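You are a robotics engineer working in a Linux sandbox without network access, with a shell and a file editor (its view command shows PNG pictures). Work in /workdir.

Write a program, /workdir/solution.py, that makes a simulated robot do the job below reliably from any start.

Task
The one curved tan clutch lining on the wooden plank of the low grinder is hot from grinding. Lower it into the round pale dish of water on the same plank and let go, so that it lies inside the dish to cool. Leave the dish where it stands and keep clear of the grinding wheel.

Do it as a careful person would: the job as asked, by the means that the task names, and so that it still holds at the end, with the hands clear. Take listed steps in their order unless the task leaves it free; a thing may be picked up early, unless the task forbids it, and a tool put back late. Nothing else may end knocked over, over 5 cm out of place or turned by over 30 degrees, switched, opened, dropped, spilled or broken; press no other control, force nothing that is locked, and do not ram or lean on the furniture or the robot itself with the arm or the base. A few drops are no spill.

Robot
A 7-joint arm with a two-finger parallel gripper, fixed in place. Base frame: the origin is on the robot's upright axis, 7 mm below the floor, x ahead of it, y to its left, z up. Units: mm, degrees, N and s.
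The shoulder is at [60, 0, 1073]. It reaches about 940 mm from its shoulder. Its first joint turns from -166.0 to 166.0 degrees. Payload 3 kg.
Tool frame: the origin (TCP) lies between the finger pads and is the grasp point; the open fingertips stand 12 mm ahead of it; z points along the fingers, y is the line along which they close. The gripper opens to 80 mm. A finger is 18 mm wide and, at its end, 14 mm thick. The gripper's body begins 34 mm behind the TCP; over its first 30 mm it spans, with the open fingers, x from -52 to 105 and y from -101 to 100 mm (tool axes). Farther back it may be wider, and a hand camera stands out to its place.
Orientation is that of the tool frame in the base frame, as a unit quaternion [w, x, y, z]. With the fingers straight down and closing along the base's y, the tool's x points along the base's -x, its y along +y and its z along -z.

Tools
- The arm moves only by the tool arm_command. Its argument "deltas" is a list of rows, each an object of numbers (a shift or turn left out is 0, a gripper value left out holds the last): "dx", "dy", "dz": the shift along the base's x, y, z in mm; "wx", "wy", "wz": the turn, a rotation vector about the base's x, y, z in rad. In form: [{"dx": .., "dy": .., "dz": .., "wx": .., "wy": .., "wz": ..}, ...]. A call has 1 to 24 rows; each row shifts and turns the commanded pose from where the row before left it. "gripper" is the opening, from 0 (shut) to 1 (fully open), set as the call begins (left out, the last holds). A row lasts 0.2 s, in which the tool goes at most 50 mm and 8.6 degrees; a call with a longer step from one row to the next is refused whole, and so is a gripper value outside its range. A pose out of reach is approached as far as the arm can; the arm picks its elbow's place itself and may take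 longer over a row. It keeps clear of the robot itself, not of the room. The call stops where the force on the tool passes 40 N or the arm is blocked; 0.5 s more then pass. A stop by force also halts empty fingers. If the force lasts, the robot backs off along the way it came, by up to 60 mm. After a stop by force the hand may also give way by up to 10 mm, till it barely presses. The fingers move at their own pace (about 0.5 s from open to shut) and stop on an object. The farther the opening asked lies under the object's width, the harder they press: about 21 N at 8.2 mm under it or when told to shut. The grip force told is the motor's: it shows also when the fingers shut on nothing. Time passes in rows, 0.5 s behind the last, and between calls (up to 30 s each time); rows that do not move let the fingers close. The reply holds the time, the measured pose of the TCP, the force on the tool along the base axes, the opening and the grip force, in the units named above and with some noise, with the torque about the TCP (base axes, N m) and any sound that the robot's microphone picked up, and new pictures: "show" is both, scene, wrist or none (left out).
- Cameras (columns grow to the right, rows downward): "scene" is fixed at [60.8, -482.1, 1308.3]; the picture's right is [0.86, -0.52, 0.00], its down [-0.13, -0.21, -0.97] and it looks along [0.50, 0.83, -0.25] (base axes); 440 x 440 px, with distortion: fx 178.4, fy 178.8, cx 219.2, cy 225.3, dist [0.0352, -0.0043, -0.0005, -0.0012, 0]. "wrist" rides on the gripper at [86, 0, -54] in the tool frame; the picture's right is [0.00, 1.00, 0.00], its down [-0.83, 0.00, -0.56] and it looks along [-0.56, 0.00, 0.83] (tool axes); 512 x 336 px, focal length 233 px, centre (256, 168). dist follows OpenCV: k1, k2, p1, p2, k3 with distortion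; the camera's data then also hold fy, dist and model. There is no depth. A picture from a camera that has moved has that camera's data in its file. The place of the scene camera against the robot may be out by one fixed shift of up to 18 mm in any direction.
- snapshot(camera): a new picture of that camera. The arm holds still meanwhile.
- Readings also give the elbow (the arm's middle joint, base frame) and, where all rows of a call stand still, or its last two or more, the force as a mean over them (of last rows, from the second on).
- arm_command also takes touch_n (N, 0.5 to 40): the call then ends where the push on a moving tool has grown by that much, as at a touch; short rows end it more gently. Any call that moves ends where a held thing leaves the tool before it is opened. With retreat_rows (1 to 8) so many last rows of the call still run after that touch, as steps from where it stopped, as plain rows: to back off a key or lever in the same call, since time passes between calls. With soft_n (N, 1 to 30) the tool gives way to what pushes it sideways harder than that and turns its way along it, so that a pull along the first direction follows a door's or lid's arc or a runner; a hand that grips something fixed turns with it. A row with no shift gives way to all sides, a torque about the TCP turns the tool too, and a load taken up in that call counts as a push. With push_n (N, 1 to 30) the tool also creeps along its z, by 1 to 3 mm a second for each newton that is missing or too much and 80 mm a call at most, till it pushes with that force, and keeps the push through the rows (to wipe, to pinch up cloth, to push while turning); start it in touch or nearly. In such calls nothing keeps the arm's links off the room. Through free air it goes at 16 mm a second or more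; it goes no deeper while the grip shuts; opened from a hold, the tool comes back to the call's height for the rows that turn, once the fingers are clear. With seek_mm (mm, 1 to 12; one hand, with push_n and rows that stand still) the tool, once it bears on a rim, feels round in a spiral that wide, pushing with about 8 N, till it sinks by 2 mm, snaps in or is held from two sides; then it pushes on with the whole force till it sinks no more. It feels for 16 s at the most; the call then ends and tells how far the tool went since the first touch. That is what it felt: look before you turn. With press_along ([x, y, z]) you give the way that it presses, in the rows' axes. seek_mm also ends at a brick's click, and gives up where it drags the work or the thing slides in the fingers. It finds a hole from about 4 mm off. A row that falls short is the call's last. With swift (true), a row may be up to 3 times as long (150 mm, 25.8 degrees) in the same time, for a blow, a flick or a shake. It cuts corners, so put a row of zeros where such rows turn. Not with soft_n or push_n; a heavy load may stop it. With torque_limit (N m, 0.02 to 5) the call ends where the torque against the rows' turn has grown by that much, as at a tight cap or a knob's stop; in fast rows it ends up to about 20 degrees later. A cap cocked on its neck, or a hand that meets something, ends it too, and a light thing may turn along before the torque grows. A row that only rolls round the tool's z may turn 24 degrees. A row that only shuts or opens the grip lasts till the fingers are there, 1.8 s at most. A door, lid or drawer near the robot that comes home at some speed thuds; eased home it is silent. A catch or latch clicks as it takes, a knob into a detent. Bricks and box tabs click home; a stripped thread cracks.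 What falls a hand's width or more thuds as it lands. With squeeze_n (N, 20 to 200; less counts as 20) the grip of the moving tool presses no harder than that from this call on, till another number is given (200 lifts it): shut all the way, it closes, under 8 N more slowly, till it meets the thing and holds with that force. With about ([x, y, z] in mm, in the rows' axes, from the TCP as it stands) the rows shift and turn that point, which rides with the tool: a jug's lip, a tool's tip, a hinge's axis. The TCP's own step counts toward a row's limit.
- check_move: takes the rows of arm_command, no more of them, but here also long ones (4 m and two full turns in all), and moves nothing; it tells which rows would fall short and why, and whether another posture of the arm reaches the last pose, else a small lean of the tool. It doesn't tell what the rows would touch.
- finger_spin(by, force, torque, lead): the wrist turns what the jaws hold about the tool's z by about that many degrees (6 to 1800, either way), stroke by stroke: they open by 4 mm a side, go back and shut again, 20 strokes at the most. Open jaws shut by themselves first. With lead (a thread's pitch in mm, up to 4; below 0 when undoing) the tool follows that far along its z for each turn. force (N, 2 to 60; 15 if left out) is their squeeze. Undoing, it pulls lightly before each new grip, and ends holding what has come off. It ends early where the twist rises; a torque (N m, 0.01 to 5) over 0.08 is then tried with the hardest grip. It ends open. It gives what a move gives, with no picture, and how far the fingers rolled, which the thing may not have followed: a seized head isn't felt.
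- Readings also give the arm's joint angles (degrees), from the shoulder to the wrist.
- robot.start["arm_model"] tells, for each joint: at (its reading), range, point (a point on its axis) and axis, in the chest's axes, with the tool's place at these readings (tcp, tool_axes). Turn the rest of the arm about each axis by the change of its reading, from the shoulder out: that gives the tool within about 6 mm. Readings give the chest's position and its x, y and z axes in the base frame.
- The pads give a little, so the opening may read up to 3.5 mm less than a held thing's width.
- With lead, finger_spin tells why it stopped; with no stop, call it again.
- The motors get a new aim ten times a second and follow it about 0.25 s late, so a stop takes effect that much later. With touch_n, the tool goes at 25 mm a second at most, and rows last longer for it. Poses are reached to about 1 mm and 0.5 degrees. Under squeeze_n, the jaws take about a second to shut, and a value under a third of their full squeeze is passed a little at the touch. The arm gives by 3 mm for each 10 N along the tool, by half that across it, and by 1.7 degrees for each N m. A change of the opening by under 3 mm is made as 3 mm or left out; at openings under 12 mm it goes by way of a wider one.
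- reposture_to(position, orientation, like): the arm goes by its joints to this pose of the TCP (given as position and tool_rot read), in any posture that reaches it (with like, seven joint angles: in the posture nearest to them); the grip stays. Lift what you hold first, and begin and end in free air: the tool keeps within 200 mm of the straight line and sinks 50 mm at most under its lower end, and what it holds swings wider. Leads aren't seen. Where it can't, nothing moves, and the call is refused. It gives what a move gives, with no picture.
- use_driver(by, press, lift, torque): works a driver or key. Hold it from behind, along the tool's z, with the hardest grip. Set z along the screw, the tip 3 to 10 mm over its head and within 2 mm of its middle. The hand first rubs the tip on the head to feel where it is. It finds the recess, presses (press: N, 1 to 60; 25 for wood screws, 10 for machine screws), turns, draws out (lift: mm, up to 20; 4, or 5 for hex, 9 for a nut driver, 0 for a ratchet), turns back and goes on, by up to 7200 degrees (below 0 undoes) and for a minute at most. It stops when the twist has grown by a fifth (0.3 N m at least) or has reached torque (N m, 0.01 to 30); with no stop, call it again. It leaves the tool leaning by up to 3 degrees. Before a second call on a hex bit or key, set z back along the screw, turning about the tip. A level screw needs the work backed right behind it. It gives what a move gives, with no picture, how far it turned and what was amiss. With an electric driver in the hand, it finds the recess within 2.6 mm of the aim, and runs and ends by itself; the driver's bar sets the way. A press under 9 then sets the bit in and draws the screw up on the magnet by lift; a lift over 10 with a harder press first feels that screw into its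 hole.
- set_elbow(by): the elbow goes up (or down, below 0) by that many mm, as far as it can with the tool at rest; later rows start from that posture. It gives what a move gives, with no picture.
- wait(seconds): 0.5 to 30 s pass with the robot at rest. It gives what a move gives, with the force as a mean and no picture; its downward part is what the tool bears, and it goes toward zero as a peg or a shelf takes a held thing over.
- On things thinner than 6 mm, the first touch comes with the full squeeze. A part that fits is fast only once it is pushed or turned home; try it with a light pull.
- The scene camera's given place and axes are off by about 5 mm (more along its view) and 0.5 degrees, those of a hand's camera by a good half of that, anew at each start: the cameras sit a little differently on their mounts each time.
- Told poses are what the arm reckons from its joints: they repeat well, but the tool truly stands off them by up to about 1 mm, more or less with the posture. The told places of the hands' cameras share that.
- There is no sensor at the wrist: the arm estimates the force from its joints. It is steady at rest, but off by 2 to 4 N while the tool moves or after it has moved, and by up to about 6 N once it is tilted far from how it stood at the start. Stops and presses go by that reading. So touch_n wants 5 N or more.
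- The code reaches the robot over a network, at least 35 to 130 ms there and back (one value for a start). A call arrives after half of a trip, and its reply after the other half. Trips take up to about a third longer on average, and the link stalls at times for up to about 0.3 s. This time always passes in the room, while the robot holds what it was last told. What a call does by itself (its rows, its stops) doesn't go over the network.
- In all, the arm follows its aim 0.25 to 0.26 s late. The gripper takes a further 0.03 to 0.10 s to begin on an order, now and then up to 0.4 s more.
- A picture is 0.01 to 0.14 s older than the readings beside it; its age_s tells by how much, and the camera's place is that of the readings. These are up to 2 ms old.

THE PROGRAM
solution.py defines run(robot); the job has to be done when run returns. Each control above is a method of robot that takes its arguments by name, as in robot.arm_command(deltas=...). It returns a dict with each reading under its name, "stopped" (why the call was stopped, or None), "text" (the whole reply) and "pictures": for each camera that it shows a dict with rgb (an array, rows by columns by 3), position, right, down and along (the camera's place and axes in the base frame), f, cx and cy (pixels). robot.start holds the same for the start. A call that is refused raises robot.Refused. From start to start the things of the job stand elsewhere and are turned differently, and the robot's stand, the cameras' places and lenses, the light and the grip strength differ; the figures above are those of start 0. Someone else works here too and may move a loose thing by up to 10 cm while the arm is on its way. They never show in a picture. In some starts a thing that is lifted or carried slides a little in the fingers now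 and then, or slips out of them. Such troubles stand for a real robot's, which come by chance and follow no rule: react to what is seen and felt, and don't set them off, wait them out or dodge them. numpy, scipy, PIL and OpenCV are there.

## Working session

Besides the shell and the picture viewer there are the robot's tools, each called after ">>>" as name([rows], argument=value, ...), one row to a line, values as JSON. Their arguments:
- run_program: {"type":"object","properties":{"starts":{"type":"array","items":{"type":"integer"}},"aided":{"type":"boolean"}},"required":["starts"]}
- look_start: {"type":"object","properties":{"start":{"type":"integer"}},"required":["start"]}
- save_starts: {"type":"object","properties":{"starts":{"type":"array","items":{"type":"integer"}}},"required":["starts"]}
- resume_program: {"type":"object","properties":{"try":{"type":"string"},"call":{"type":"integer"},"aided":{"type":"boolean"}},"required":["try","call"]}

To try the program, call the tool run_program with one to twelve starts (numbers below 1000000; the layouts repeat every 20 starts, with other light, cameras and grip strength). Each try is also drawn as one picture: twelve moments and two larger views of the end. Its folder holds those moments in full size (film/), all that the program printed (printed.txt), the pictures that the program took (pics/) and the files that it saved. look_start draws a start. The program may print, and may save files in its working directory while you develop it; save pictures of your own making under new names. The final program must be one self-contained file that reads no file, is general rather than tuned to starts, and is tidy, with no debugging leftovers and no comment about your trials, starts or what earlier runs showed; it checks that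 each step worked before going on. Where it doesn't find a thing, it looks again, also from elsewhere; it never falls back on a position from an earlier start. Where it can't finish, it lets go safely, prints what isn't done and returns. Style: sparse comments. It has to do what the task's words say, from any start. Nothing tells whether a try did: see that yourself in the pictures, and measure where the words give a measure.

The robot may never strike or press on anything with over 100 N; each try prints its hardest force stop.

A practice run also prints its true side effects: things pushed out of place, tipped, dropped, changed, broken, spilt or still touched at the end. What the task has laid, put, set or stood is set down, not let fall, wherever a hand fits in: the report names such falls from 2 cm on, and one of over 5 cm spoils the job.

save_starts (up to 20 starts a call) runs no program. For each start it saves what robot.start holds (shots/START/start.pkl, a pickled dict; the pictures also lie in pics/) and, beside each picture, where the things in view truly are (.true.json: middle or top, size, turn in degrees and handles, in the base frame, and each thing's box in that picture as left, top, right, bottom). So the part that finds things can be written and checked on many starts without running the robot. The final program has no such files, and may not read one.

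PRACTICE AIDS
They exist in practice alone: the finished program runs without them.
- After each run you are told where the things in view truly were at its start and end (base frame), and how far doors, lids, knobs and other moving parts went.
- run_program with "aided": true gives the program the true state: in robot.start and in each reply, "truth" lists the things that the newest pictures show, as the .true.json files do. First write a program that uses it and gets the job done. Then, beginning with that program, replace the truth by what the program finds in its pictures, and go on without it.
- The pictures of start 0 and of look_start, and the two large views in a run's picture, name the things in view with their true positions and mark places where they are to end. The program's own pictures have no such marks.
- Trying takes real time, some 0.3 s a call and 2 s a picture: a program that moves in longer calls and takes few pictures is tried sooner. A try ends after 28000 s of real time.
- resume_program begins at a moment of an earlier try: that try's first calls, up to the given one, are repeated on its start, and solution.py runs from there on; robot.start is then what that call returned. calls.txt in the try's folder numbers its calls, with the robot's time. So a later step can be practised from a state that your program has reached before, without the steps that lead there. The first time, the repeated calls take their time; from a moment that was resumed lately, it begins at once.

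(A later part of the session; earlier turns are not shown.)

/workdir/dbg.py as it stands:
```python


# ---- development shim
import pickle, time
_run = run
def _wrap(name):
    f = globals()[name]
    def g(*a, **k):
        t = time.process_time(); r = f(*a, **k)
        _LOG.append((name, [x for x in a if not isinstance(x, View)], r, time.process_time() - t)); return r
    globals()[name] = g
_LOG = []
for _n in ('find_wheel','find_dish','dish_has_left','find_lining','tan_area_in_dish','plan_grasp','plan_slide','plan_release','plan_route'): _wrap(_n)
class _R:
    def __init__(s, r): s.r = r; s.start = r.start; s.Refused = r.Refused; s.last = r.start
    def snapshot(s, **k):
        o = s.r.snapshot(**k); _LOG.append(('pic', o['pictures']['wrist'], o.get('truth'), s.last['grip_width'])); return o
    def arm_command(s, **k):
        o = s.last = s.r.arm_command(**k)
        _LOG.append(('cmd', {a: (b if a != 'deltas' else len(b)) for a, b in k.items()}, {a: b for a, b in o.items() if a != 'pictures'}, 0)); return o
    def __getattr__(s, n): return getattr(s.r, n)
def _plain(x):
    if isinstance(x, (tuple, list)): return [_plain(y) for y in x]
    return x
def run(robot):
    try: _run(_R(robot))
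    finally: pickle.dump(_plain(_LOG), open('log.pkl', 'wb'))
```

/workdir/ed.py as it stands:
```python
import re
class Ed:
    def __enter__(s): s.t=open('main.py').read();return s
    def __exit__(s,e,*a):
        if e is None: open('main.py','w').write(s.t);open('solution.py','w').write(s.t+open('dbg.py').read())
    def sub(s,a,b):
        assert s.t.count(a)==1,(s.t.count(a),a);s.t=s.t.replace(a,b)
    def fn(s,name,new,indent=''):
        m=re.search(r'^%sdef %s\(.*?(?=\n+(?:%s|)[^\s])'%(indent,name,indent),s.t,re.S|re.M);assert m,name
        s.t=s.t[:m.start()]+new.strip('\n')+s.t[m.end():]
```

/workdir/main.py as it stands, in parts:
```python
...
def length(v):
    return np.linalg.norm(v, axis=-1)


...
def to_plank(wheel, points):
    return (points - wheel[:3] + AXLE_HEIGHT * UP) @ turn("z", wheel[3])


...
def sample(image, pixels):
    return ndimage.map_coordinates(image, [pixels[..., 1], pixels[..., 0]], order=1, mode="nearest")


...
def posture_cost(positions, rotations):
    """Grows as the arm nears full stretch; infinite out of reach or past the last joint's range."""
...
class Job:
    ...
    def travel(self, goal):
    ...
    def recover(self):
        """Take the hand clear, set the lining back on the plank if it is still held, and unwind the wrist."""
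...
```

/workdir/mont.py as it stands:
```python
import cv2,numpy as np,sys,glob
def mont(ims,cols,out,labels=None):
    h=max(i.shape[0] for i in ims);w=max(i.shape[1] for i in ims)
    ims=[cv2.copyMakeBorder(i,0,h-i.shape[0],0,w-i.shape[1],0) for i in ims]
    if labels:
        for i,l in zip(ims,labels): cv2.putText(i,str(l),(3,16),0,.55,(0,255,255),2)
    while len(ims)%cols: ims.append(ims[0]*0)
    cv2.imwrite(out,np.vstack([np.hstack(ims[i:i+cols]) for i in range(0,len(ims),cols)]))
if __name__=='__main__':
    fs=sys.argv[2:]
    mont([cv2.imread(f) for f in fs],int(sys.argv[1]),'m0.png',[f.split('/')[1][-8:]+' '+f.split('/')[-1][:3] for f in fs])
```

```bash
cd /workdir && python - <<'EOF'
from ed import Ed
with Ed() as e:
    e.sub('''        self.held = None
        if self.wheel is not None and self.arm.wrist_turned_over:
            with suppress(Setback):
                self.travel(self.overlook)
                self.arm.unwind()
''','''        self.held = None

    def unwind(self):
        if self.arm.wrist_turned_over:
            with suppress(Setback):
                self.travel(self.overlook)
                self.arm.reposture()
''')
    e.sub('''    def unwind(self):
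        """Take up''','''    def reposture(self):
        """Take up''')
    e.sub('''"""Take the hand clear, set the lining back on the plank if it is still held, and unwind the wrist."""''',
          '''"""Take the hand clear, and set the lining back on the plank if it is still held."""''')
    e.sub('''                self.recover()
        raise Failure''','''                self.recover()
                self.unwind()
        raise Failure''')
    e.sub('''                return False
        return True

    def shift''','''                return False
            if "out of reach" in self.reading["text"]:
                break
        return True

    def shift''')
    e.sub('"""Go through the poses; True if nothing stopped the arm."""','"""Go through the poses as far as the arm reaches; True if nothing stopped it."""')
    e.sub('''        step = sample(tan, inner) - sample(tan, outer) + 0.5 * np.maximum(sample(light, inner) - sample(light, outer), 0)
        value = sample(tanned, inner) * np.tanh(step / 0.35)
''','''        warmer, lighter = (sample(image, inner) - sample(image, outer) for image in (tan, light))
        value = sample(tanned, inner) * np.tanh((warmer + 0.5 * np.maximum(lighter, 0)) / 0.35)
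''')
    e.sub('''** 2 + 0.3 * swing + posture_cost(positions, rotations)
''','''** 2 + 0.3 * swing
    costs += posture_cost(positions, rotations)
''')
    e.sub('"""Take a picture with the hand open, refine the camera\'s place, and give so many last views of this kind."""',
          '"""Take a picture with the hand open and refine the camera\'s place; gives the last count such views."""')
EOF
awk 'length>120{print FILENAME": "FNR": "length}' main.py; python -m pyflakes main.py 2>&1 | head; python - <<'EOF'
import re,ast
s=open('/workdir/main.py').read()
t=ast.parse(s)
names=[n.name for n in ast.walk(t) if isinstance(n,(ast.FunctionDef,ast.ClassDef))]+[n.id for a in t.body if isinstance(a,ast.Assign) for x in a.targets for n in ast.walk(x) if isinstance(n,ast.Name)]
print([n for n in names if len(re.findall(r'\b'+n+r'\b',s))<2])
EOF
grep -n '#' main.py; cp main.py solution.py
```

```text
python3.13: No module named pyflakes
['run']
14:# Shapes in mm. Plank coordinates: along the axle from the wheel's face, to the left, up from the plank.
16:GRINDER_PARTS = ((19, -30, 0), (40, -9, 90), (WHEEL_R, 0, 24), (135, 85, 400))  # radius, from, to
21:# The hand, in the tool frame.
29:# Gaps between the hand and the grinder, the dish and the plank: the least allowed and the wished.
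49:# ---------------------------------------------------------------- geometry
129:# ---------------------------------------------------------------- pictures
182:    image = np.sqrt(np.min([view.grey for view in views], axis=0))  # the darkest of each pixel is free of glare
226:# ---------------------------------------------------------------- finding the wheel
282:# ---------------------------------------------------------------- finding the dish
324:# ---------------------------------------------------------------- finding the lining
370:    tan += view.glare * np.maximum(0.3 - tan, 0)  # sunlight bleaches the lining to white
416:# ---------------------------------------------------------------- planning
626:# ---------------------------------------------------------------- the arm
712:# ---------------------------------------------------------------- the job
715:    # Places of the camera and of what it looks at, in plank coordinates.
799:                # Two lookouts that agree outweigh an unclear close view.
```

>>> run_program(starts=[131,132,133,135,136,137,138,139,140,150,154,174])

```text
start 131: the program ran to its end; ended at 39 s after 25 calls; force stops 0; side effects: none; picture: runs/017_start131/film.png
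truly, at the start (base frame, mm): clutch lining middle [583.0, 250.0, 549.0], turned -95.0 degrees; water dish middle [647.0, 358.0, 568.0], turned 94.0 degrees; low grinder wheel middle [910.0, 208.0, 667.0], turned to -0.0 degrees (shut 0.0, open 360.0)
truly, at the end (base frame, mm): clutch lining middle [647.0, 360.0, 553.0], turned 168.0 degrees; water dish middle [647.0, 358.0, 568.0], turned 94.0 degrees
truly, parts that move: low grinder wheel turns from 0 (shut) to 360 (open) degrees: -0 at the start, -0 to -0 on the way, -0 at the end; low grinder switch turns from -12 (shut) to 12 (open) degrees: -12 at the start, -12 to -12 on the way, -12 at the end
Done: the lining lies in the dish.

start 132: the program ran to its end; ended at 38 s after 24 calls; force stops 0; side effects: none; picture: runs/017_start132/film.png
truly, at the start (base frame, mm): clutch lining middle [649.0, 213.0, 558.0], turned -24.0 degrees; water dish middle [684.0, 334.0, 577.0], turned 17.0 degrees
truly, at the end (base frame, mm): clutch lining middle [684.0, 334.0, 562.0], turned -26.0 degrees; water dish middle [684.0, 334.0, 577.0], turned 17.0 degrees
truly, parts that move: low grinder wheel turns from 0 (shut) to 360 (open) degrees: -0 at the start, -0 to -0 on the way, -0 at the end; low grinder switch turns from -12 (shut) to 12 (open) degrees: -12 at the start, -12 to -12 on the way, -12 at the end
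Done: the lining lies in the dish.

start 133: the program ran to its end; ended at 37 s after 24 calls; force stops 0; side effects: none; picture: runs/017_start133/film.png
truly, at the start (base frame, mm): clutch lining middle [639.0, 68.0, 549.0], turned -62.0 degrees; water dish middle [696.0, 206.0, 568.0], turned -167.0 degrees; fan rotor middle [684.0, -458.0, 528.0], turned to 0.0 degrees (shut 0.0, open 360.0)
truly, at the end (base frame, mm): clutch lining middle [699.0, 205.0, 553.0], turned -34.0 degrees; water dish middle [696.0, 206.0, 568.0], turned -167.0 degrees
truly, parts that move: fan rotor turns from 0 (shut) to 360 (open) degrees: 0 at the start, 0 to 0 on the way, 0 at the end; low grinder wheel turns from 0 (shut) to 360 (open) degrees: -0 at the start, -0 to -0 on the way, -0 at the end; low grinder switch turns from -12 (shut) to 12 (open) degrees: -12 at the start, -12 to -12 on the way, -12 at the end
Done: the lining lies in the dish.

start 135: the program ran to its end; ended at 36 s after 25 calls; force stops 0; side effects: none; picture: runs/017_start135/film.png
truly, at the start (base frame, mm): clutch lining middle [675.0, 138.0, 554.0], turned -22.0 degrees; water dish middle [691.0, 272.0, 573.0], turned 18.0 degrees
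truly, at the end (base frame, mm): clutch lining middle [690.0, 272.0, 558.0], turned -17.0 degrees; water dish middle [691.0, 272.0, 573.0], turned 18.0 degrees
truly, parts that move: low grinder wheel turns from 0 (shut) to 360 (open) degrees: -0 at the start, -0 to -0 on the way, -0 at the end; low grinder switch turns from -12 (shut) to 12 (open) degrees: -12 at the start, -12 to -12 on the way, -12 at the end
Done: the lining lies in the dish.

start 136: the program ran to its end; ended at 39 s after 25 calls; force stops 0; side effects: none; picture: runs/017_start136/film.png
truly, at the start (base frame, mm): clutch lining middle [652.0, 193.0, 548.0], turned -12.0 degrees; water dish middle [640.0, 351.0, 566.0], turned 39.0 degrees
truly, at the end (base frame, mm): clutch lining middle [640.0, 350.0, 552.0], turned -13.0 degrees; water dish middle [640.0, 351.0, 566.0], turned 39.0 degrees
truly, parts that move: low grinder wheel turns from 0 (shut) to 360 (open) degrees: -0 at the start, -0 to -0 on the way, -0 at the end; low grinder switch turns from -12 (shut) to 12 (open) degrees: -12 at the start, -12 to -12 on the way, -12 at the end
Done: the lining lies in the dish.

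start 137: the program ran to its end; ended at 55 s after 36 calls; force stops 0; side effects: none; picture: runs/017_start137/film.png
truly, at the start (base frame, mm): clutch lining middle [662.0, 119.0, 557.0], turned 81.0 degrees; water dish middle [698.0, 242.0, 576.0], turned 167.0 degrees
truly, at the end (base frame, mm): clutch lining middle [696.0, 242.0, 561.0], turned -18.0 degrees; water dish middle [698.0, 242.0, 576.0], turned 167.0 degrees
truly, parts that move: low grinder wheel turns from 0 (shut) to 360 (open) degrees: -0 at the start, -0 to -0 on the way, -0 at the end; low grinder switch turns from -12 (shut) to 12 (open) degrees: -12 at the start, -12 to -12 on the way, -12 at the end
Done: the lining lies in the dish.

start 138: the program ran to its end; ended at 38 s after 24 calls; force stops 0; side effects: none; picture: runs/017_start138/film.png
truly, at the start (base frame, mm): clutch lining middle [546.0, 169.0, 561.0], turned -57.0 degrees; water dish middle [611.0, 283.0, 580.0], turned -78.0 degrees
truly, at the end (base frame, mm): clutch lining middle [610.0, 284.0, 565.0], turned -58.0 degrees; water dish middle [611.0, 283.0, 580.0], turned -78.0 degrees
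truly, parts that move: low grinder wheel turns from 0 (shut) to 360 (open) degrees: -0 at the start, -0 to -0 on the way, -0 at the end; low grinder switch turns from -12 (shut) to 12 (open) degrees: -12 at the start, -12 to -12 on the way, -12 at the end
Done: the lining lies in the dish.

start 139: the program ran to its end; ended at 58 s after 36 calls; force stops 0; side effects: none; picture: runs/017_start139/film.png
truly, at the start (base frame, mm): clutch lining middle [617.0, 166.0, 547.0], turned -59.0 degrees; water dish middle [661.0, 288.0, 566.0], turned -6.0 degrees; low grinder wheel middle [898.0, 116.0, 666.0], turned to -0.0 degrees (shut 0.0, open 360.0)
truly, at the end (base frame, mm): clutch lining middle [663.0, 288.0, 551.0], turned -50.0 degrees; water dish middle [661.0, 288.0, 566.0], turned -6.0 degrees
truly, parts that move: low grinder wheel turns from 0 (shut) to 360 (open) degrees: -0 at the start, -0 to -0 on the way, -0 at the end; low grinder switch turns from -12 (shut) to 12 (open) degrees: -12 at the start, -12 to -12 on the way, -12 at the end
Done: the lining lies in the dish.

start 140: the program ran to its end; ended at 64 s after 36 calls; force stops 0; side effects: none; picture: runs/017_start140/film.png
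truly, at the start (base frame, mm): clutch lining middle [672.0, 227.0, 552.0], turned -35.0 degrees; water dish middle [645.0, 353.0, 571.0], turned -79.0 degrees
truly, at the end (base frame, mm): clutch lining middle [645.0, 353.0, 556.0], turned -38.0 degrees; water dish middle [645.0, 353.0, 571.0], turned -79.0 degrees
truly, parts that move: low grinder wheel turns from 0 (shut) to 360 (open) degrees: -0 at the start, -0 to -0 on the way, -0 at the end; low grinder switch turns from -12 (shut) to 12 (open) degrees: -12 at the start, -12 to -12 on the way, -12 at the end
Done: the lining lies in the dish.

start 150: the program ran to its end; ended at 60 s after 36 calls; force stops 0; side effects: none; picture: runs/017_start150/film.png
truly, at the start (base frame, mm): clutch lining middle [694.0, 219.0, 550.0], turned 152.0 degrees; water dish middle [672.0, 373.0, 569.0], turned -99.0 degrees
truly, at the end (base frame, mm): clutch lining middle [669.0, 373.0, 554.0], turned 156.0 degrees; water dish middle [672.0, 373.0, 569.0], turned -99.0 degrees
truly, parts that move: low grinder wheel turns from 0 (shut) to 360 (open) degrees: -0 at the start, -0 to -0 on the way, -0 at the end; low grinder switch turns from -12 (shut) to 12 (open) degrees: -12 at the start, -12 to -12 on the way, -12 at the end
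Done: the lining lies in the dish.

start 154: the program ran to its end; ended at 63 s after 36 calls; force stops 0; side effects: none; picture: runs/017_start154/film.png
truly, at the start (base frame, mm): clutch lining middle [688.0, 166.0, 550.0], turned -138.0 degrees; water dish middle [617.0, 249.0, 569.0], turned -142.0 degrees; low grinder wheel middle [897.0, 93.0, 669.0], turned to -0.0 degrees (shut 0.0, open 360.0)
truly, at the end (base frame, mm): clutch lining middle [610.0, 249.0, 554.0], turned -150.0 degrees; water dish middle [617.0, 249.0, 569.0], turned -142.0 degrees
truly, parts that move: low grinder wheel turns from 0 (shut) to 360 (open) degrees: -0 at the start, -0 to -0 on the way, -0 at the end; low grinder switch turns from -12 (shut) to 12 (open) degrees: -12 at the start, -12 to -12 on the way, -12 at the end
Done: the lining lies in the dish.

start 174: the program ran to its end; ended at 90 s after 47 calls; force stops 0; side effects: none; picture: runs/017_start174/film.png
truly, at the start (base frame, mm): clutch lining middle [688.0, 166.0, 555.0], turned -138.0 degrees; water dish middle [617.0, 249.0, 574.0], turned -142.0 degrees
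truly, at the end (base frame, mm): clutch lining middle [616.0, 248.0, 559.0], turned -162.0 degrees; water dish middle [617.0, 249.0, 574.0], turned -142.0 degrees
truly, parts that move: low grinder wheel turns from 0 (shut) to 360 (open) degrees: -0 at the start, -0 to -0 on the way, -0 at the end; low grinder switch turns from -12 (shut) to 12 (open) degrees: -12 at the start, -12 to -12 on the way, -12 at the end
Done: the lining lies in the dish.
```

View /workdir/runs/017_start174/film.png

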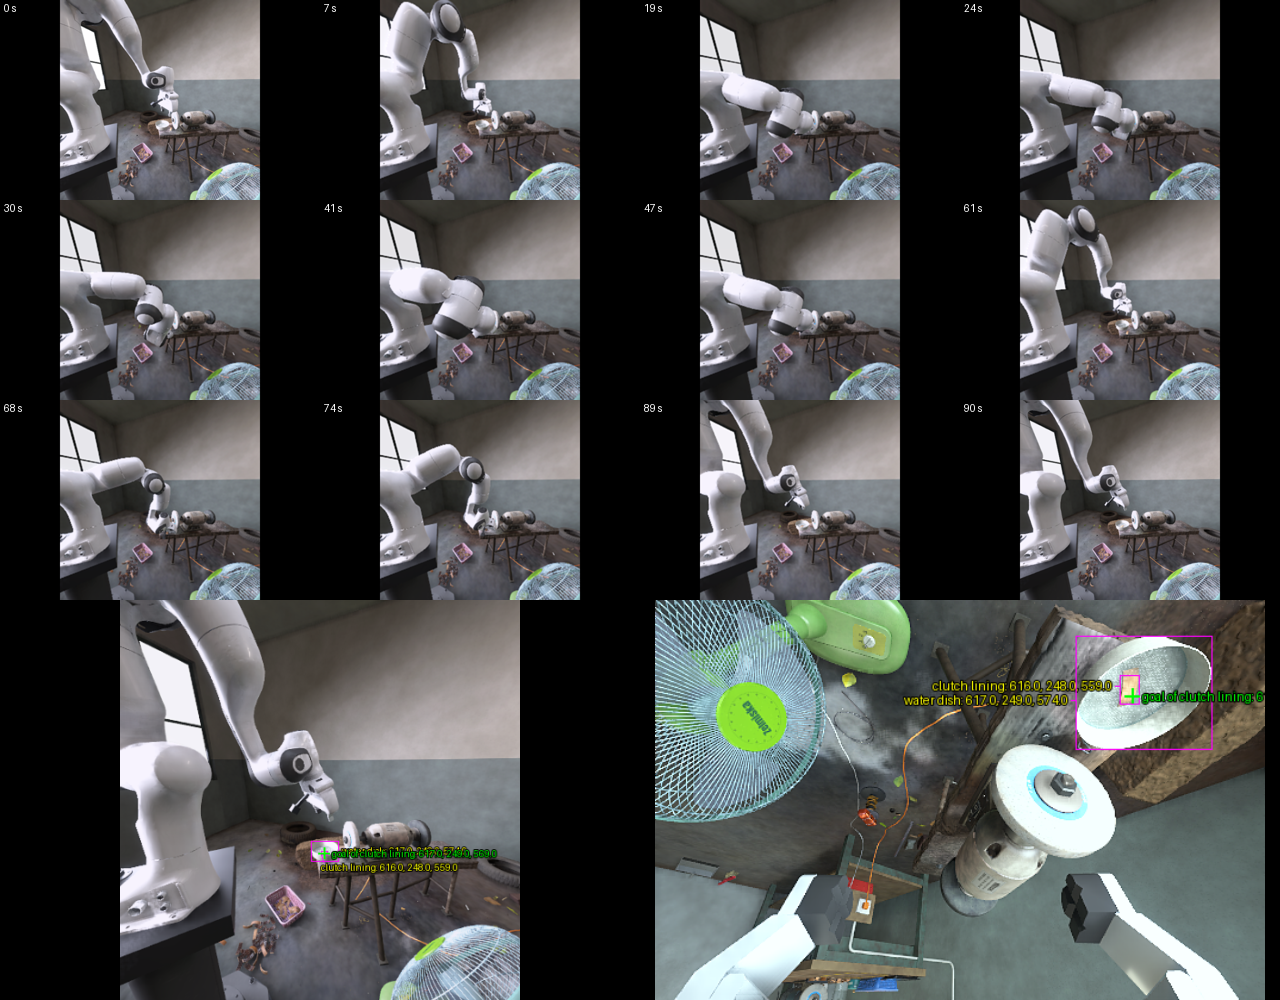

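>>> run_program(starts=[20141,31142,42143,53144,64145,75146,86147,97148,108149,219165,320194,431207])

```text
start 20141: the program ran to its end; ended at 40 s after 24 calls; force stops 0; side effects: none; picture: runs/018_start20141/film.png
truly, at the start (base frame, mm): clutch lining middle [616.0, 133.0, 563.0], turned -5.0 degrees; water dish middle [677.0, 268.0, 582.0], turned 18.0 degrees
truly, at the end (base frame, mm): clutch lining middle [677.0, 269.0, 567.0], turned -18.0 degrees; water dish middle [677.0, 268.0, 582.0], turned 18.0 degrees
truly, parts that move: low grinder wheel turns from 0 (shut) to 360 (open) degrees: -0 at the start, -0 to -0 on the way, -0 at the end; low grinder switch turns from -12 (shut) to 12 (open) degrees: -12 at the start, -12 to -12 on the way, -12 at the end
Done: the lining lies in the dish.

start 31142: the program ran to its end; ended at 39 s after 25 calls; force stops 0; side effects: none; picture: runs/018_start31142/film.png
truly, at the start (base frame, mm): clutch lining middle [663.0, 268.0, 552.0], turned -111.0 degrees; water dish middle [722.0, 432.0, 571.0], turned 85.0 degrees
truly, at the end (base frame, mm): clutch lining middle [712.0, 433.0, 556.0], turned -156.0 degrees; water dish middle [722.0, 432.0, 571.0], turned 85.0 degrees
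truly, parts that move: low grinder wheel turns from 0 (shut) to 360 (open) degrees: -0 at the start, -0 to -0 on the way, -0 at the end; low grinder switch turns from -12 (shut) to 12 (open) degrees: -12 at the start, -12 to -12 on the way, -12 at the end
Done: the lining lies in the dish.

start 42143: the program ran to its end; ended at 40 s after 24 calls; force stops 0; side effects: none; picture: runs/018_start42143/film.png
truly, at the start (base frame, mm): clutch lining middle [706.0, 95.0, 551.0], turned -24.0 degrees; water dish middle [715.0, 221.0, 570.0], turned 170.0 degrees
truly, at the end (base frame, mm): clutch lining middle [713.0, 220.0, 555.0], turned -18.0 degrees; water dish middle [715.0, 221.0, 570.0], turned 170.0 degrees
truly, parts that move: low grinder wheel turns from 0 (shut) to 360 (open) degrees: -0 at the start, -0 to -0 on the way, -0 at the end; low grinder switch turns from -12 (shut) to 12 (open) degrees: -12 at the start, -12 to -12 on the way, -12 at the end
Done: the lining lies in the dish.

start 53144: the program ran to its end; ended at 37 s after 25 calls; force stops 0; side effects: none; picture: runs/018_start53144/film.png
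truly, at the start (base frame, mm): clutch lining middle [630.0, 189.0, 560.0], turned -95.0 degrees; water dish middle [705.0, 314.0, 578.0], turned -59.0 degrees
truly, at the end (base frame, mm): clutch lining middle [708.0, 314.0, 564.0], turned 166.0 degrees; water dish middle [705.0, 314.0, 578.0], turned -59.0 degrees
truly, parts that move: low grinder wheel turns from 0 (shut) to 360 (open) degrees: -0 at the start, -0 to -0 on the way, -0 at the end; low grinder switch turns from -12 (shut) to 12 (open) degrees: -12 at the start, -12 to -12 on the way, -12 at the end
Done: the lining lies in the dish.

start 64145: the program ran to its end; ended at 38 s after 24 calls; force stops 0; side effects: none; picture: runs/018_start64145/film.png
truly, at the start (base frame, mm): clutch lining middle [552.0, 215.0, 560.0], turned -77.0 degrees; water dish middle [607.0, 323.0, 579.0], turned -42.0 degrees
truly, at the end (base frame, mm): clutch lining middle [607.0, 324.0, 564.0], turned -73.0 degrees; water dish middle [607.0, 323.0, 579.0], turned -42.0 degrees
truly, parts that move: low grinder wheel turns from 0 (shut) to 360 (open) degrees: -0 at the start, -0 to -0 on the way, -0 at the end; low grinder switch turns from -12 (shut) to 12 (open) degrees: -12 at the start, -12 to -12 on the way, -12 at the end
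Done: the lining lies in the dish.

start 75146: the program ran to its end; ended at 41 s after 25 calls; force stops 0; side effects: none; picture: runs/018_start75146/film.png
truly, at the start (base frame, mm): clutch lining middle [641.0, 232.0, 560.0], turned -13.0 degrees; water dish middle [703.0, 338.0, 579.0], turned -175.0 degrees
truly, at the end (base frame, mm): clutch lining middle [705.0, 330.0, 564.0], turned -13.0 degrees; water dish middle [703.0, 338.0, 579.0], turned -175.0 degrees
truly, parts that move: low grinder wheel turns from 0 (shut) to 360 (open) degrees: -0 at the start, -0 to -0 on the way, -0 at the end; low grinder switch turns from -12 (shut) to 12 (open) degrees: -12 at the start, -12 to -12 on the way, -12 at the end
Done: the lining lies in the dish.

start 86147: the program ran to its end; ended at 57 s after 36 calls; force stops 0; side effects: none; picture: runs/018_start86147/film.png
truly, at the start (base frame, mm): clutch lining middle [685.0, 222.0, 550.0], turned -32.0 degrees; water dish middle [743.0, 321.0, 569.0], turned 134.0 degrees
truly, at the end (base frame, mm): clutch lining middle [715.0, 308.0, 554.0], turned -59.0 degrees; water dish middle [743.0, 321.0, 569.0], turned 134.0 degrees
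truly, parts that move: low grinder wheel turns from 0 (shut) to 360 (open) degrees: -0 at the start, -0 to -0 on the way, -0 at the end; low grinder switch turns from -12 (shut) to 12 (open) degrees: -12 at the start, -12 to -12 on the way, -12 at the end
Done: the lining lies in the dish.

start 97148: the program ran to its end; ended at 40 s after 25 calls; force stops 0; side effects: none; picture: runs/018_start97148/film.png
truly, at the start (base frame, mm): clutch lining middle [706.0, 200.0, 562.0], turned 65.0 degrees; water dish middle [728.0, 339.0, 580.0], turned -50.0 degrees
truly, at the end (base frame, mm): clutch lining middle [726.0, 340.0, 566.0], turned 2.0 degrees; water dish middle [728.0, 339.0, 580.0], turned -50.0 degrees
truly, parts that move: low grinder wheel turns from 0 (shut) to 360 (open) degrees: -0 at the start, -0 to -0 on the way, -0 at the end; low grinder switch turns from -12 (shut) to 12 (open) degrees: -12 at the start, -12 to -12 on the way, -12 at the end
Done: the lining lies in the dish.

start 108149: the program ran to its end; ended at 57 s after 35 calls; force stops 0; side effects: none; picture: runs/018_start108149/film.png
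truly, at the start (base frame, mm): clutch lining middle [628.0, 176.0, 556.0], turned 90.0 degrees; water dish middle [680.0, 307.0, 574.0], turned -131.0 degrees; low grinder wheel middle [918.0, 123.0, 674.0], turned to -0.0 degrees (shut 0.0, open 360.0)
truly, at the end (base frame, mm): clutch lining middle [682.0, 305.0, 560.0], turned -17.0 degrees; water dish middle [680.0, 307.0, 574.0], turned -131.0 degrees
truly, parts that move: low grinder wheel turns from 0 (shut) to 360 (open) degrees: -0 at the start, -0 to -0 on the way, -0 at the end; low grinder switch turns from -12 (shut) to 12 (open) degrees: -12 at the start, -12 to -12 on the way, -12 at the end
Done: the lining lies in the dish.

start 219165: the program ran to its end; ended at 41 s after 25 calls; force stops 0; side effects: none; picture: runs/018_start219165/film.png
truly, at the start (base frame, mm): clutch lining middle [552.0, 215.0, 565.0], turned -77.0 degrees; water dish middle [606.0, 323.0, 584.0], turned -42.0 degrees; low grinder wheel middle [878.0, 144.0, 683.0], turned to -0.0 degrees (shut 0.0, open 360.0)
truly, at the end (base frame, mm): clutch lining middle [607.0, 325.0, 569.0], turned -74.0 degrees; water dish middle [606.0, 323.0, 584.0], turned -42.0 degrees
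truly, parts that move: low grinder wheel turns from 0 (shut) to 360 (open) degrees: -0 at the start, -0 to -0 on the way, -0 at the end; low grinder switch turns from -12 (shut) to 12 (open) degrees: -12 at the start, -12 to -12 on the way, -12 at the end
Done: the lining lies in the dish.

start 320194: the program ran to its end; ended at 66 s after 35 calls; force stops 0; side effects: none; picture: runs/018_start320194/film.png
truly, at the start (base frame, mm): clutch lining middle [688.0, 166.0, 552.0], turned -138.0 degrees; water dish middle [617.0, 249.0, 571.0], turned -142.0 degrees
truly, at the end (base frame, mm): clutch lining middle [609.0, 255.0, 556.0], turned -141.0 degrees; water dish middle [617.0, 249.0, 571.0], turned -142.0 degrees
truly, parts that move: low grinder wheel turns from 0 (shut) to 360 (open) degrees: -0 at the start, -0 to -0 on the way, -0 at the end; low grinder switch turns from -12 (shut) to 12 (open) degrees: -12 at the start, -12 to -12 on the way, -12 at the end
Done: the lining lies in the dish.

start 431207: the program ran to its end; ended at 55 s after 36 calls; force stops 0; side effects: none; picture: runs/018_start431207/film.png
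truly, at the start (base frame, mm): clutch lining middle [685.0, 222.0, 551.0], turned -32.0 degrees; water dish middle [743.0, 321.0, 569.0], turned 134.0 degrees
truly, at the end (base frame, mm): clutch lining middle [715.0, 308.0, 555.0], turned -60.0 degrees; water dish middle [743.0, 321.0, 569.0], turned 134.0 degrees
truly, parts that move: low grinder wheel turns from 0 (shut) to 360 (open) degrees: -0 at the start, -0 to -0 on the way, -0 at the end; low grinder switch turns from -12 (shut) to 12 (open) degrees: -12 at the start, -12 to -12 on the way, -12 at the end
Done: the lining lies in the dish.
```

View /workdir/runs/018_start86147/film.png

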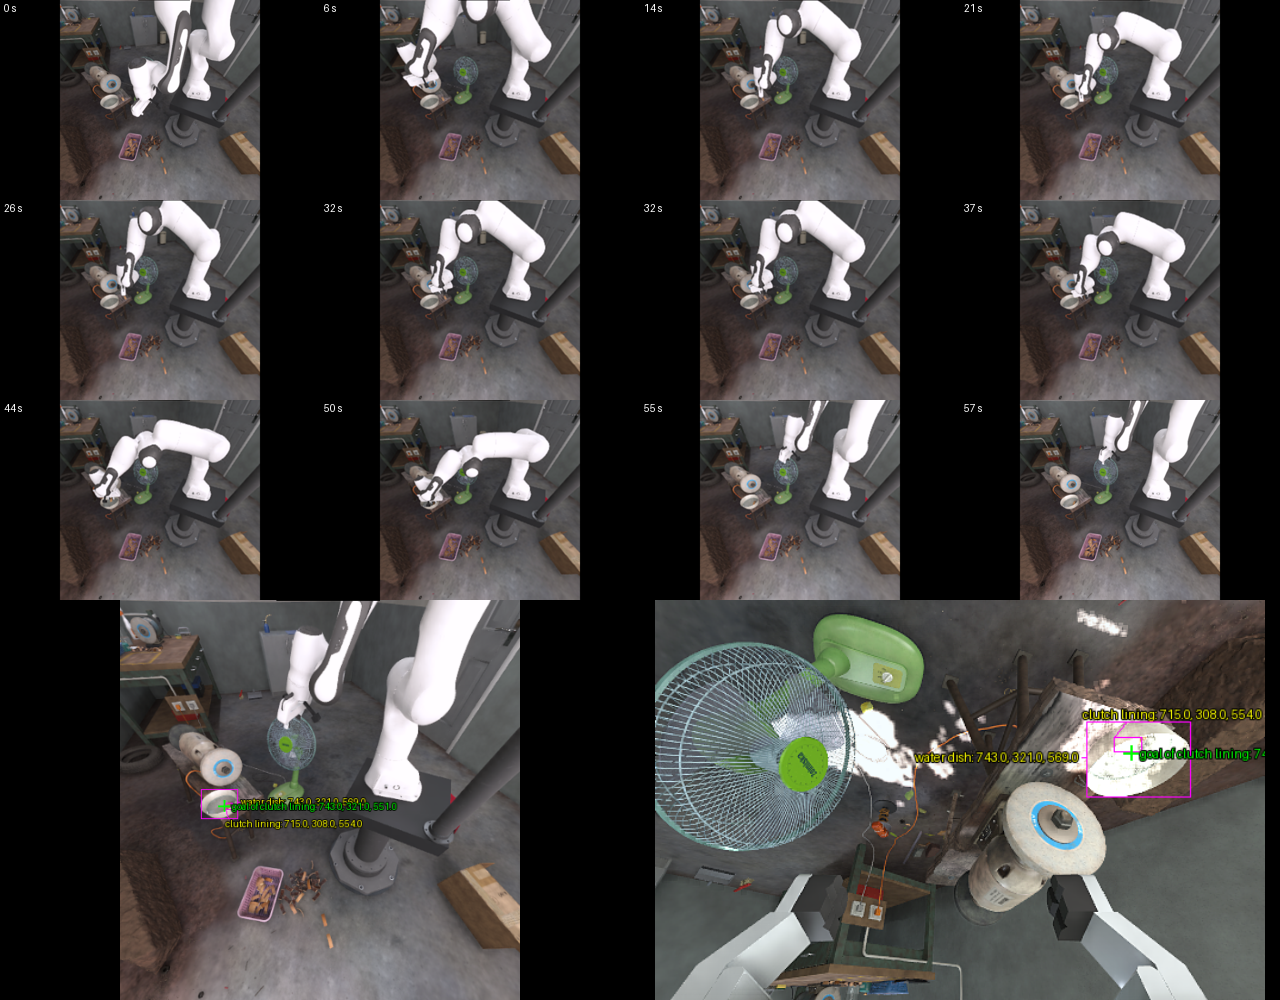

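```bash
cd /workdir && cp solution.py final.py && cat > stale.py <<'EOF'


# ---- drill: the first sighting of the lining, and the dish's place at the first carry, are stale
_locate, _carry = Job.locate_lining, Job.carry
def _rng(s): return np.random.default_rng(int(abs(s.wheel[0]) * 1000))
def locate(s):
    l = _locate(s)
    if not hasattr(s, 'a') and l is not None:
        s.a = 1
        r = _rng(s)
        for _ in range(200):
            d = np.r_[r.uniform(-70, 70, 2), 0]
            p = to_plank(s.wheel, l.middle + d)
            if length(d) > 30 and -150 < p[0] < -50 and -65 < p[1] and length((l.middle + d - s.dish)[:2]) > 120:
                print('stale lining by', d.round())
                return l._replace(middle=l.middle + d, heading=l.heading + r.uniform(-.4, .4))
    return l
def carry(s):
    if not hasattr(s, 'b'):
        s.b = 1
        r = _rng(s)
        for _ in range(200):
            d = np.r_[r.uniform(-90, 90, 2), 0]
            p = to_plank(s.wheel, s.dish + d)
            if 30 < length(d) < 100 and -140 < p[0] < -95 and 0 < p[1] < 130:
                print('stale dish by', d.round())
                s.dish = s.dish + d
                break
    return _carry(s)
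Job.locate_lining, Job.carry = locate, carry
EOF
cat main.py dbg.py stale.py > solution.py
```

```text
(no output)
```

>>> run_program(starts=[1,2,3,4,6,8,11,13,16,18], aided=true)

```text
start 1: the program ran to its end; ended at 40 s after 29 calls; force stops 0; side effects: none; picture: runs/019_start1/film.png
truly, at the start (base frame, mm): clutch lining middle [649.0, 96.0, 558.0], turned -5.0 degrees; water dish middle [710.0, 230.0, 577.0], turned 18.0 degrees
truly, at the end (base frame, mm): clutch lining middle [709.0, 230.0, 562.0], turned -19.0 degrees; water dish middle [710.0, 230.0, 577.0], turned 18.0 degrees
truly, parts that move: low grinder wheel turns from 0 (shut) to 360 (open) degrees: -0 at the start, -0 to -0 on the way, -0 at the end; low grinder switch turns from -12 (shut) to 12 (open) degrees: -12 at the start, -12 to -12 on the way, -12 at the end
stale lining by [-34.  33.   0.]
stale dish by [-37.  -8.   0.]
Done: the lining lies in the dish.

start 2: the program ran to its end; ended at 48 s after 30 calls; force stops 0; side effects: none; picture: runs/019_start2/film.png
truly, at the start (base frame, mm): clutch lining middle [663.0, 268.0, 555.0], turned -111.0 degrees; water dish middle [722.0, 432.0, 574.0], turned 85.0 degrees
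truly, at the end (base frame, mm): clutch lining middle [711.0, 419.0, 559.0], turned -172.0 degrees; water dish middle [722.0, 432.0, 574.0], turned 85.0 degrees
truly, parts that move: low grinder wheel turns from 0 (shut) to 360 (open) degrees: -0 at the start, -0 to -0 on the way, -0 at the end; low grinder switch turns from -12 (shut) to 12 (open) degrees: -12 at the start, -12 to -12 on the way, -12 at the end
stale lining by [-1. 43.  0.]
stale dish by [-45. -22.   0.]
Done: the lining lies in the dish.

start 3: the program ran to its end; ended at 89 s after 55 calls; force stops 0; side effects: none; picture: runs/019_start3/film.png
truly, at the start (base frame, mm): clutch lining middle [706.0, 95.0, 551.0], turned -24.0 degrees; water dish middle [715.0, 221.0, 569.0], turned 170.0 degrees
truly, at the end (base frame, mm): clutch lining middle [712.0, 220.0, 555.0], turned -19.0 degrees; water dish middle [715.0, 221.0, 569.0], turned 170.0 degrees
truly, parts that move: low grinder wheel turns from 0 (shut) to 360 (open) degrees: -0 at the start, -0 to -0 on the way, -0 at the end; low grinder switch turns from -12 (shut) to 12 (open) degrees: -12 at the start, -12 to -12 on the way, -12 at the end
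stale lining by [-32.   8.   0.]
stale dish by [-32. -34.   0.]
Setback: the dish is no longer where it was seen.
Done: the lining lies in the dish.

start 4: the program ran to its end; ended at 46 s after 29 calls; force stops 0; side effects: none; picture: runs/019_start4/film.png
truly, at the start (base frame, mm): clutch lining middle [630.0, 189.0, 553.0], turned -95.0 degrees; water dish middle [705.0, 314.0, 572.0], turned -59.0 degrees
truly, at the end (base frame, mm): clutch lining middle [703.0, 315.0, 557.0], turned 165.0 degrees; water dish middle [705.0, 314.0, 572.0], turned -59.0 degrees
truly, parts that move: low grinder wheel turns from 0 (shut) to 360 (open) degrees: -0 at the start, -0 to -0 on the way, -0 at the end; low grinder switch turns from -12 (shut) to 12 (open) degrees: -12 at the start, -12 to -12 on the way, -12 at the end
stale lining by [ 55. -39.   0.]
stale dish by [-44. -15.   0.]
Done: the lining lies in the dish.

start 6: the program ran to its end; ended at 49 s after 30 calls; force stops 0; side effects: none; picture: runs/019_start6/film.png
truly, at the start (base frame, mm): clutch lining middle [641.0, 232.0, 559.0], turned -13.0 degrees; water dish middle [703.0, 338.0, 578.0], turned -175.0 degrees
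truly, at the end (base frame, mm): clutch lining middle [701.0, 339.0, 563.0], turned -14.0 degrees; water dish middle [703.0, 338.0, 578.0], turned -175.0 degrees
truly, parts that move: low grinder wheel turns from 0 (shut) to 360 (open) degrees: -0 at the start, -0 to -0 on the way, -0 at the end; low grinder switch turns from -12 (shut) to 12 (open) degrees: -12 at the start, -12 to -12 on the way, -12 at the end
stale lining by [ 60. -40.   0.]
stale dish by [-33. -50.   0.]
Done: the lining lies in the dish.

start 8: the program ran to its end; ended at 45 s after 30 calls; force stops 0; side effects: none; picture: runs/019_start8/film.png
truly, at the start (base frame, mm): clutch lining middle [706.0, 199.0, 550.0], turned 65.0 degrees; water dish middle [729.0, 339.0, 569.0], turned -50.0 degrees
truly, at the end (base frame, mm): clutch lining middle [719.0, 339.0, 554.0], turned -6.0 degrees; water dish middle [729.0, 339.0, 569.0], turned -50.0 degrees
truly, parts that move: low grinder wheel turns from 0 (shut) to 360 (open) degrees: -0 at the start, -0 to -0 on the way, -0 at the end; low grinder switch turns from -12 (shut) to 12 (open) degrees: -12 at the start, -12 to -12 on the way, -12 at the end
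stale lining by [-55.  -7.   0.]
stale dish by [-27. -73.   0.]
Done: the lining lies in the dish.

start 11: the program ran to its end; ended at 47 s after 30 calls; force stops 0; side effects: none; picture: runs/019_start11/film.png
truly, at the start (base frame, mm): clutch lining middle [583.0, 250.0, 555.0], turned -95.0 degrees; water dish middle [647.0, 358.0, 574.0], turned 94.0 degrees
truly, at the end (base frame, mm): clutch lining middle [648.0, 356.0, 559.0], turned 168.0 degrees; water dish middle [647.0, 358.0, 574.0], turned 94.0 degrees
truly, parts that move: low grinder wheel turns from 0 (shut) to 360 (open) degrees: -0 at the start, -0 to -0 on the way, -0 at the end; low grinder switch turns from -12 (shut) to 12 (open) degrees: -12 at the start, -12 to -12 on the way, -12 at the end
stale lining by [ 42. -28.   0.]
stale dish by [-15.  40.   0.]
Done: the lining lies in the dish.

start 13: the program ran to its end; ended at 72 s after 45 calls; force stops 0; side effects: none; picture: runs/019_start13/film.png
truly, at the start (base frame, mm): clutch lining middle [639.0, 68.0, 550.0], turned -62.0 degrees; water dish middle [696.0, 207.0, 569.0], turned -167.0 degrees; fan rotor middle [684.0, -458.0, 529.0], turned to 0.0 degrees (shut 0.0, open 360.0)
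truly, at the end (base frame, mm): clutch lining middle [696.0, 207.0, 554.0], turned -35.0 degrees; water dish middle [696.0, 207.0, 569.0], turned -167.0 degrees
truly, parts that move: fan rotor turns from 0 (shut) to 360 (open) degrees: 0 at the start, 0 to 0 on the way, 0 at the end; low grinder wheel turns from 0 (shut) to 360 (open) degrees: -0 at the start, -0 to -0 on the way, -0 at the end; low grinder switch turns from -12 (shut) to 12 (open) degrees: -12 at the start, -12 to -12 on the way, -12 at the end
stale lining by [-14.  30.   0.]
stale dish by [-57. -45.   0.]
Setback: the dish is no longer where it was seen.
Done: the lining lies in the dish.

start 16: the program ran to its end; ended at 72 s after 44 calls; force stops 0; side effects: none; picture: runs/019_start16/film.png
truly, at the start (base frame, mm): clutch lining middle [652.0, 193.0, 548.0], turned -12.0 degrees; water dish middle [640.0, 351.0, 567.0], turned 39.0 degrees
truly, at the end (base frame, mm): clutch lining middle [640.0, 352.0, 552.0], turned -12.0 degrees; water dish middle [640.0, 351.0, 567.0], turned 39.0 degrees
truly, parts that move: low grinder wheel turns from 0 (shut) to 360 (open) degrees: -0 at the start, -0 to -0 on the way, -0 at the end; low grinder switch turns from -12 (shut) to 12 (open) degrees: -12 at the start, -12 to -12 on the way, -12 at the end
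stale lining by [-45.  24.   0.]
stale dish by [ -6. -60.   0.]
Setback: the dish is no longer where it was seen.
Done: the lining lies in the dish.

start 18: the program ran to its end; ended at 41 s after 30 calls; force stops 0; side effects: none; picture: runs/019_start18/film.png
truly, at the start (base frame, mm): clutch lining middle [546.0, 169.0, 563.0], turned -57.0 degrees; water dish middle [611.0, 283.0, 582.0], turned -78.0 degrees
truly, at the end (base frame, mm): clutch lining middle [610.0, 286.0, 567.0], turned -45.0 degrees; water dish middle [611.0, 283.0, 582.0], turned -78.0 degrees
truly, parts that move: low grinder wheel turns from 0 (shut) to 360 (open) degrees: -0 at the start, -0 to -0 on the way, -0 at the end; low grinder switch turns from -12 (shut) to 12 (open) degrees: -12 at the start, -12 to -12 on the way, -12 at the end
stale lining by [38. -6.  0.]
stale dish by [  3. -34.   0.]
Done: the lining lies in the dish.
```

```bash
cd /workdir && cp final.py solution.py && cmp main.py solution.py && grep -nE "pickle|open\(|truth|shim|drill" solution.py; python mont.py 2 $(ls runs/018_start86147/pics/*wrist.png | tail -1) $(ls runs/018_start431207/pics/*wrist.png | tail -1); tail -15 solution.py
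```

```text
            self.travel(self.overlook)
        self.arm.grip(FULL_OPENING)


def run(robot):
    job = Job(robot)
    try:
        job.work()
        print("Done: the lining lies in the dish.")
    except (Failure, robot.Refused) as reason:
        print(f"Not done: the lining is not known to be in the dish ({reason}).")
    try:
        job.withdraw()
    except (Setback, robot.Refused) as reason:
        print(f"Not done: the hand is not withdrawn ({reason}).")
```

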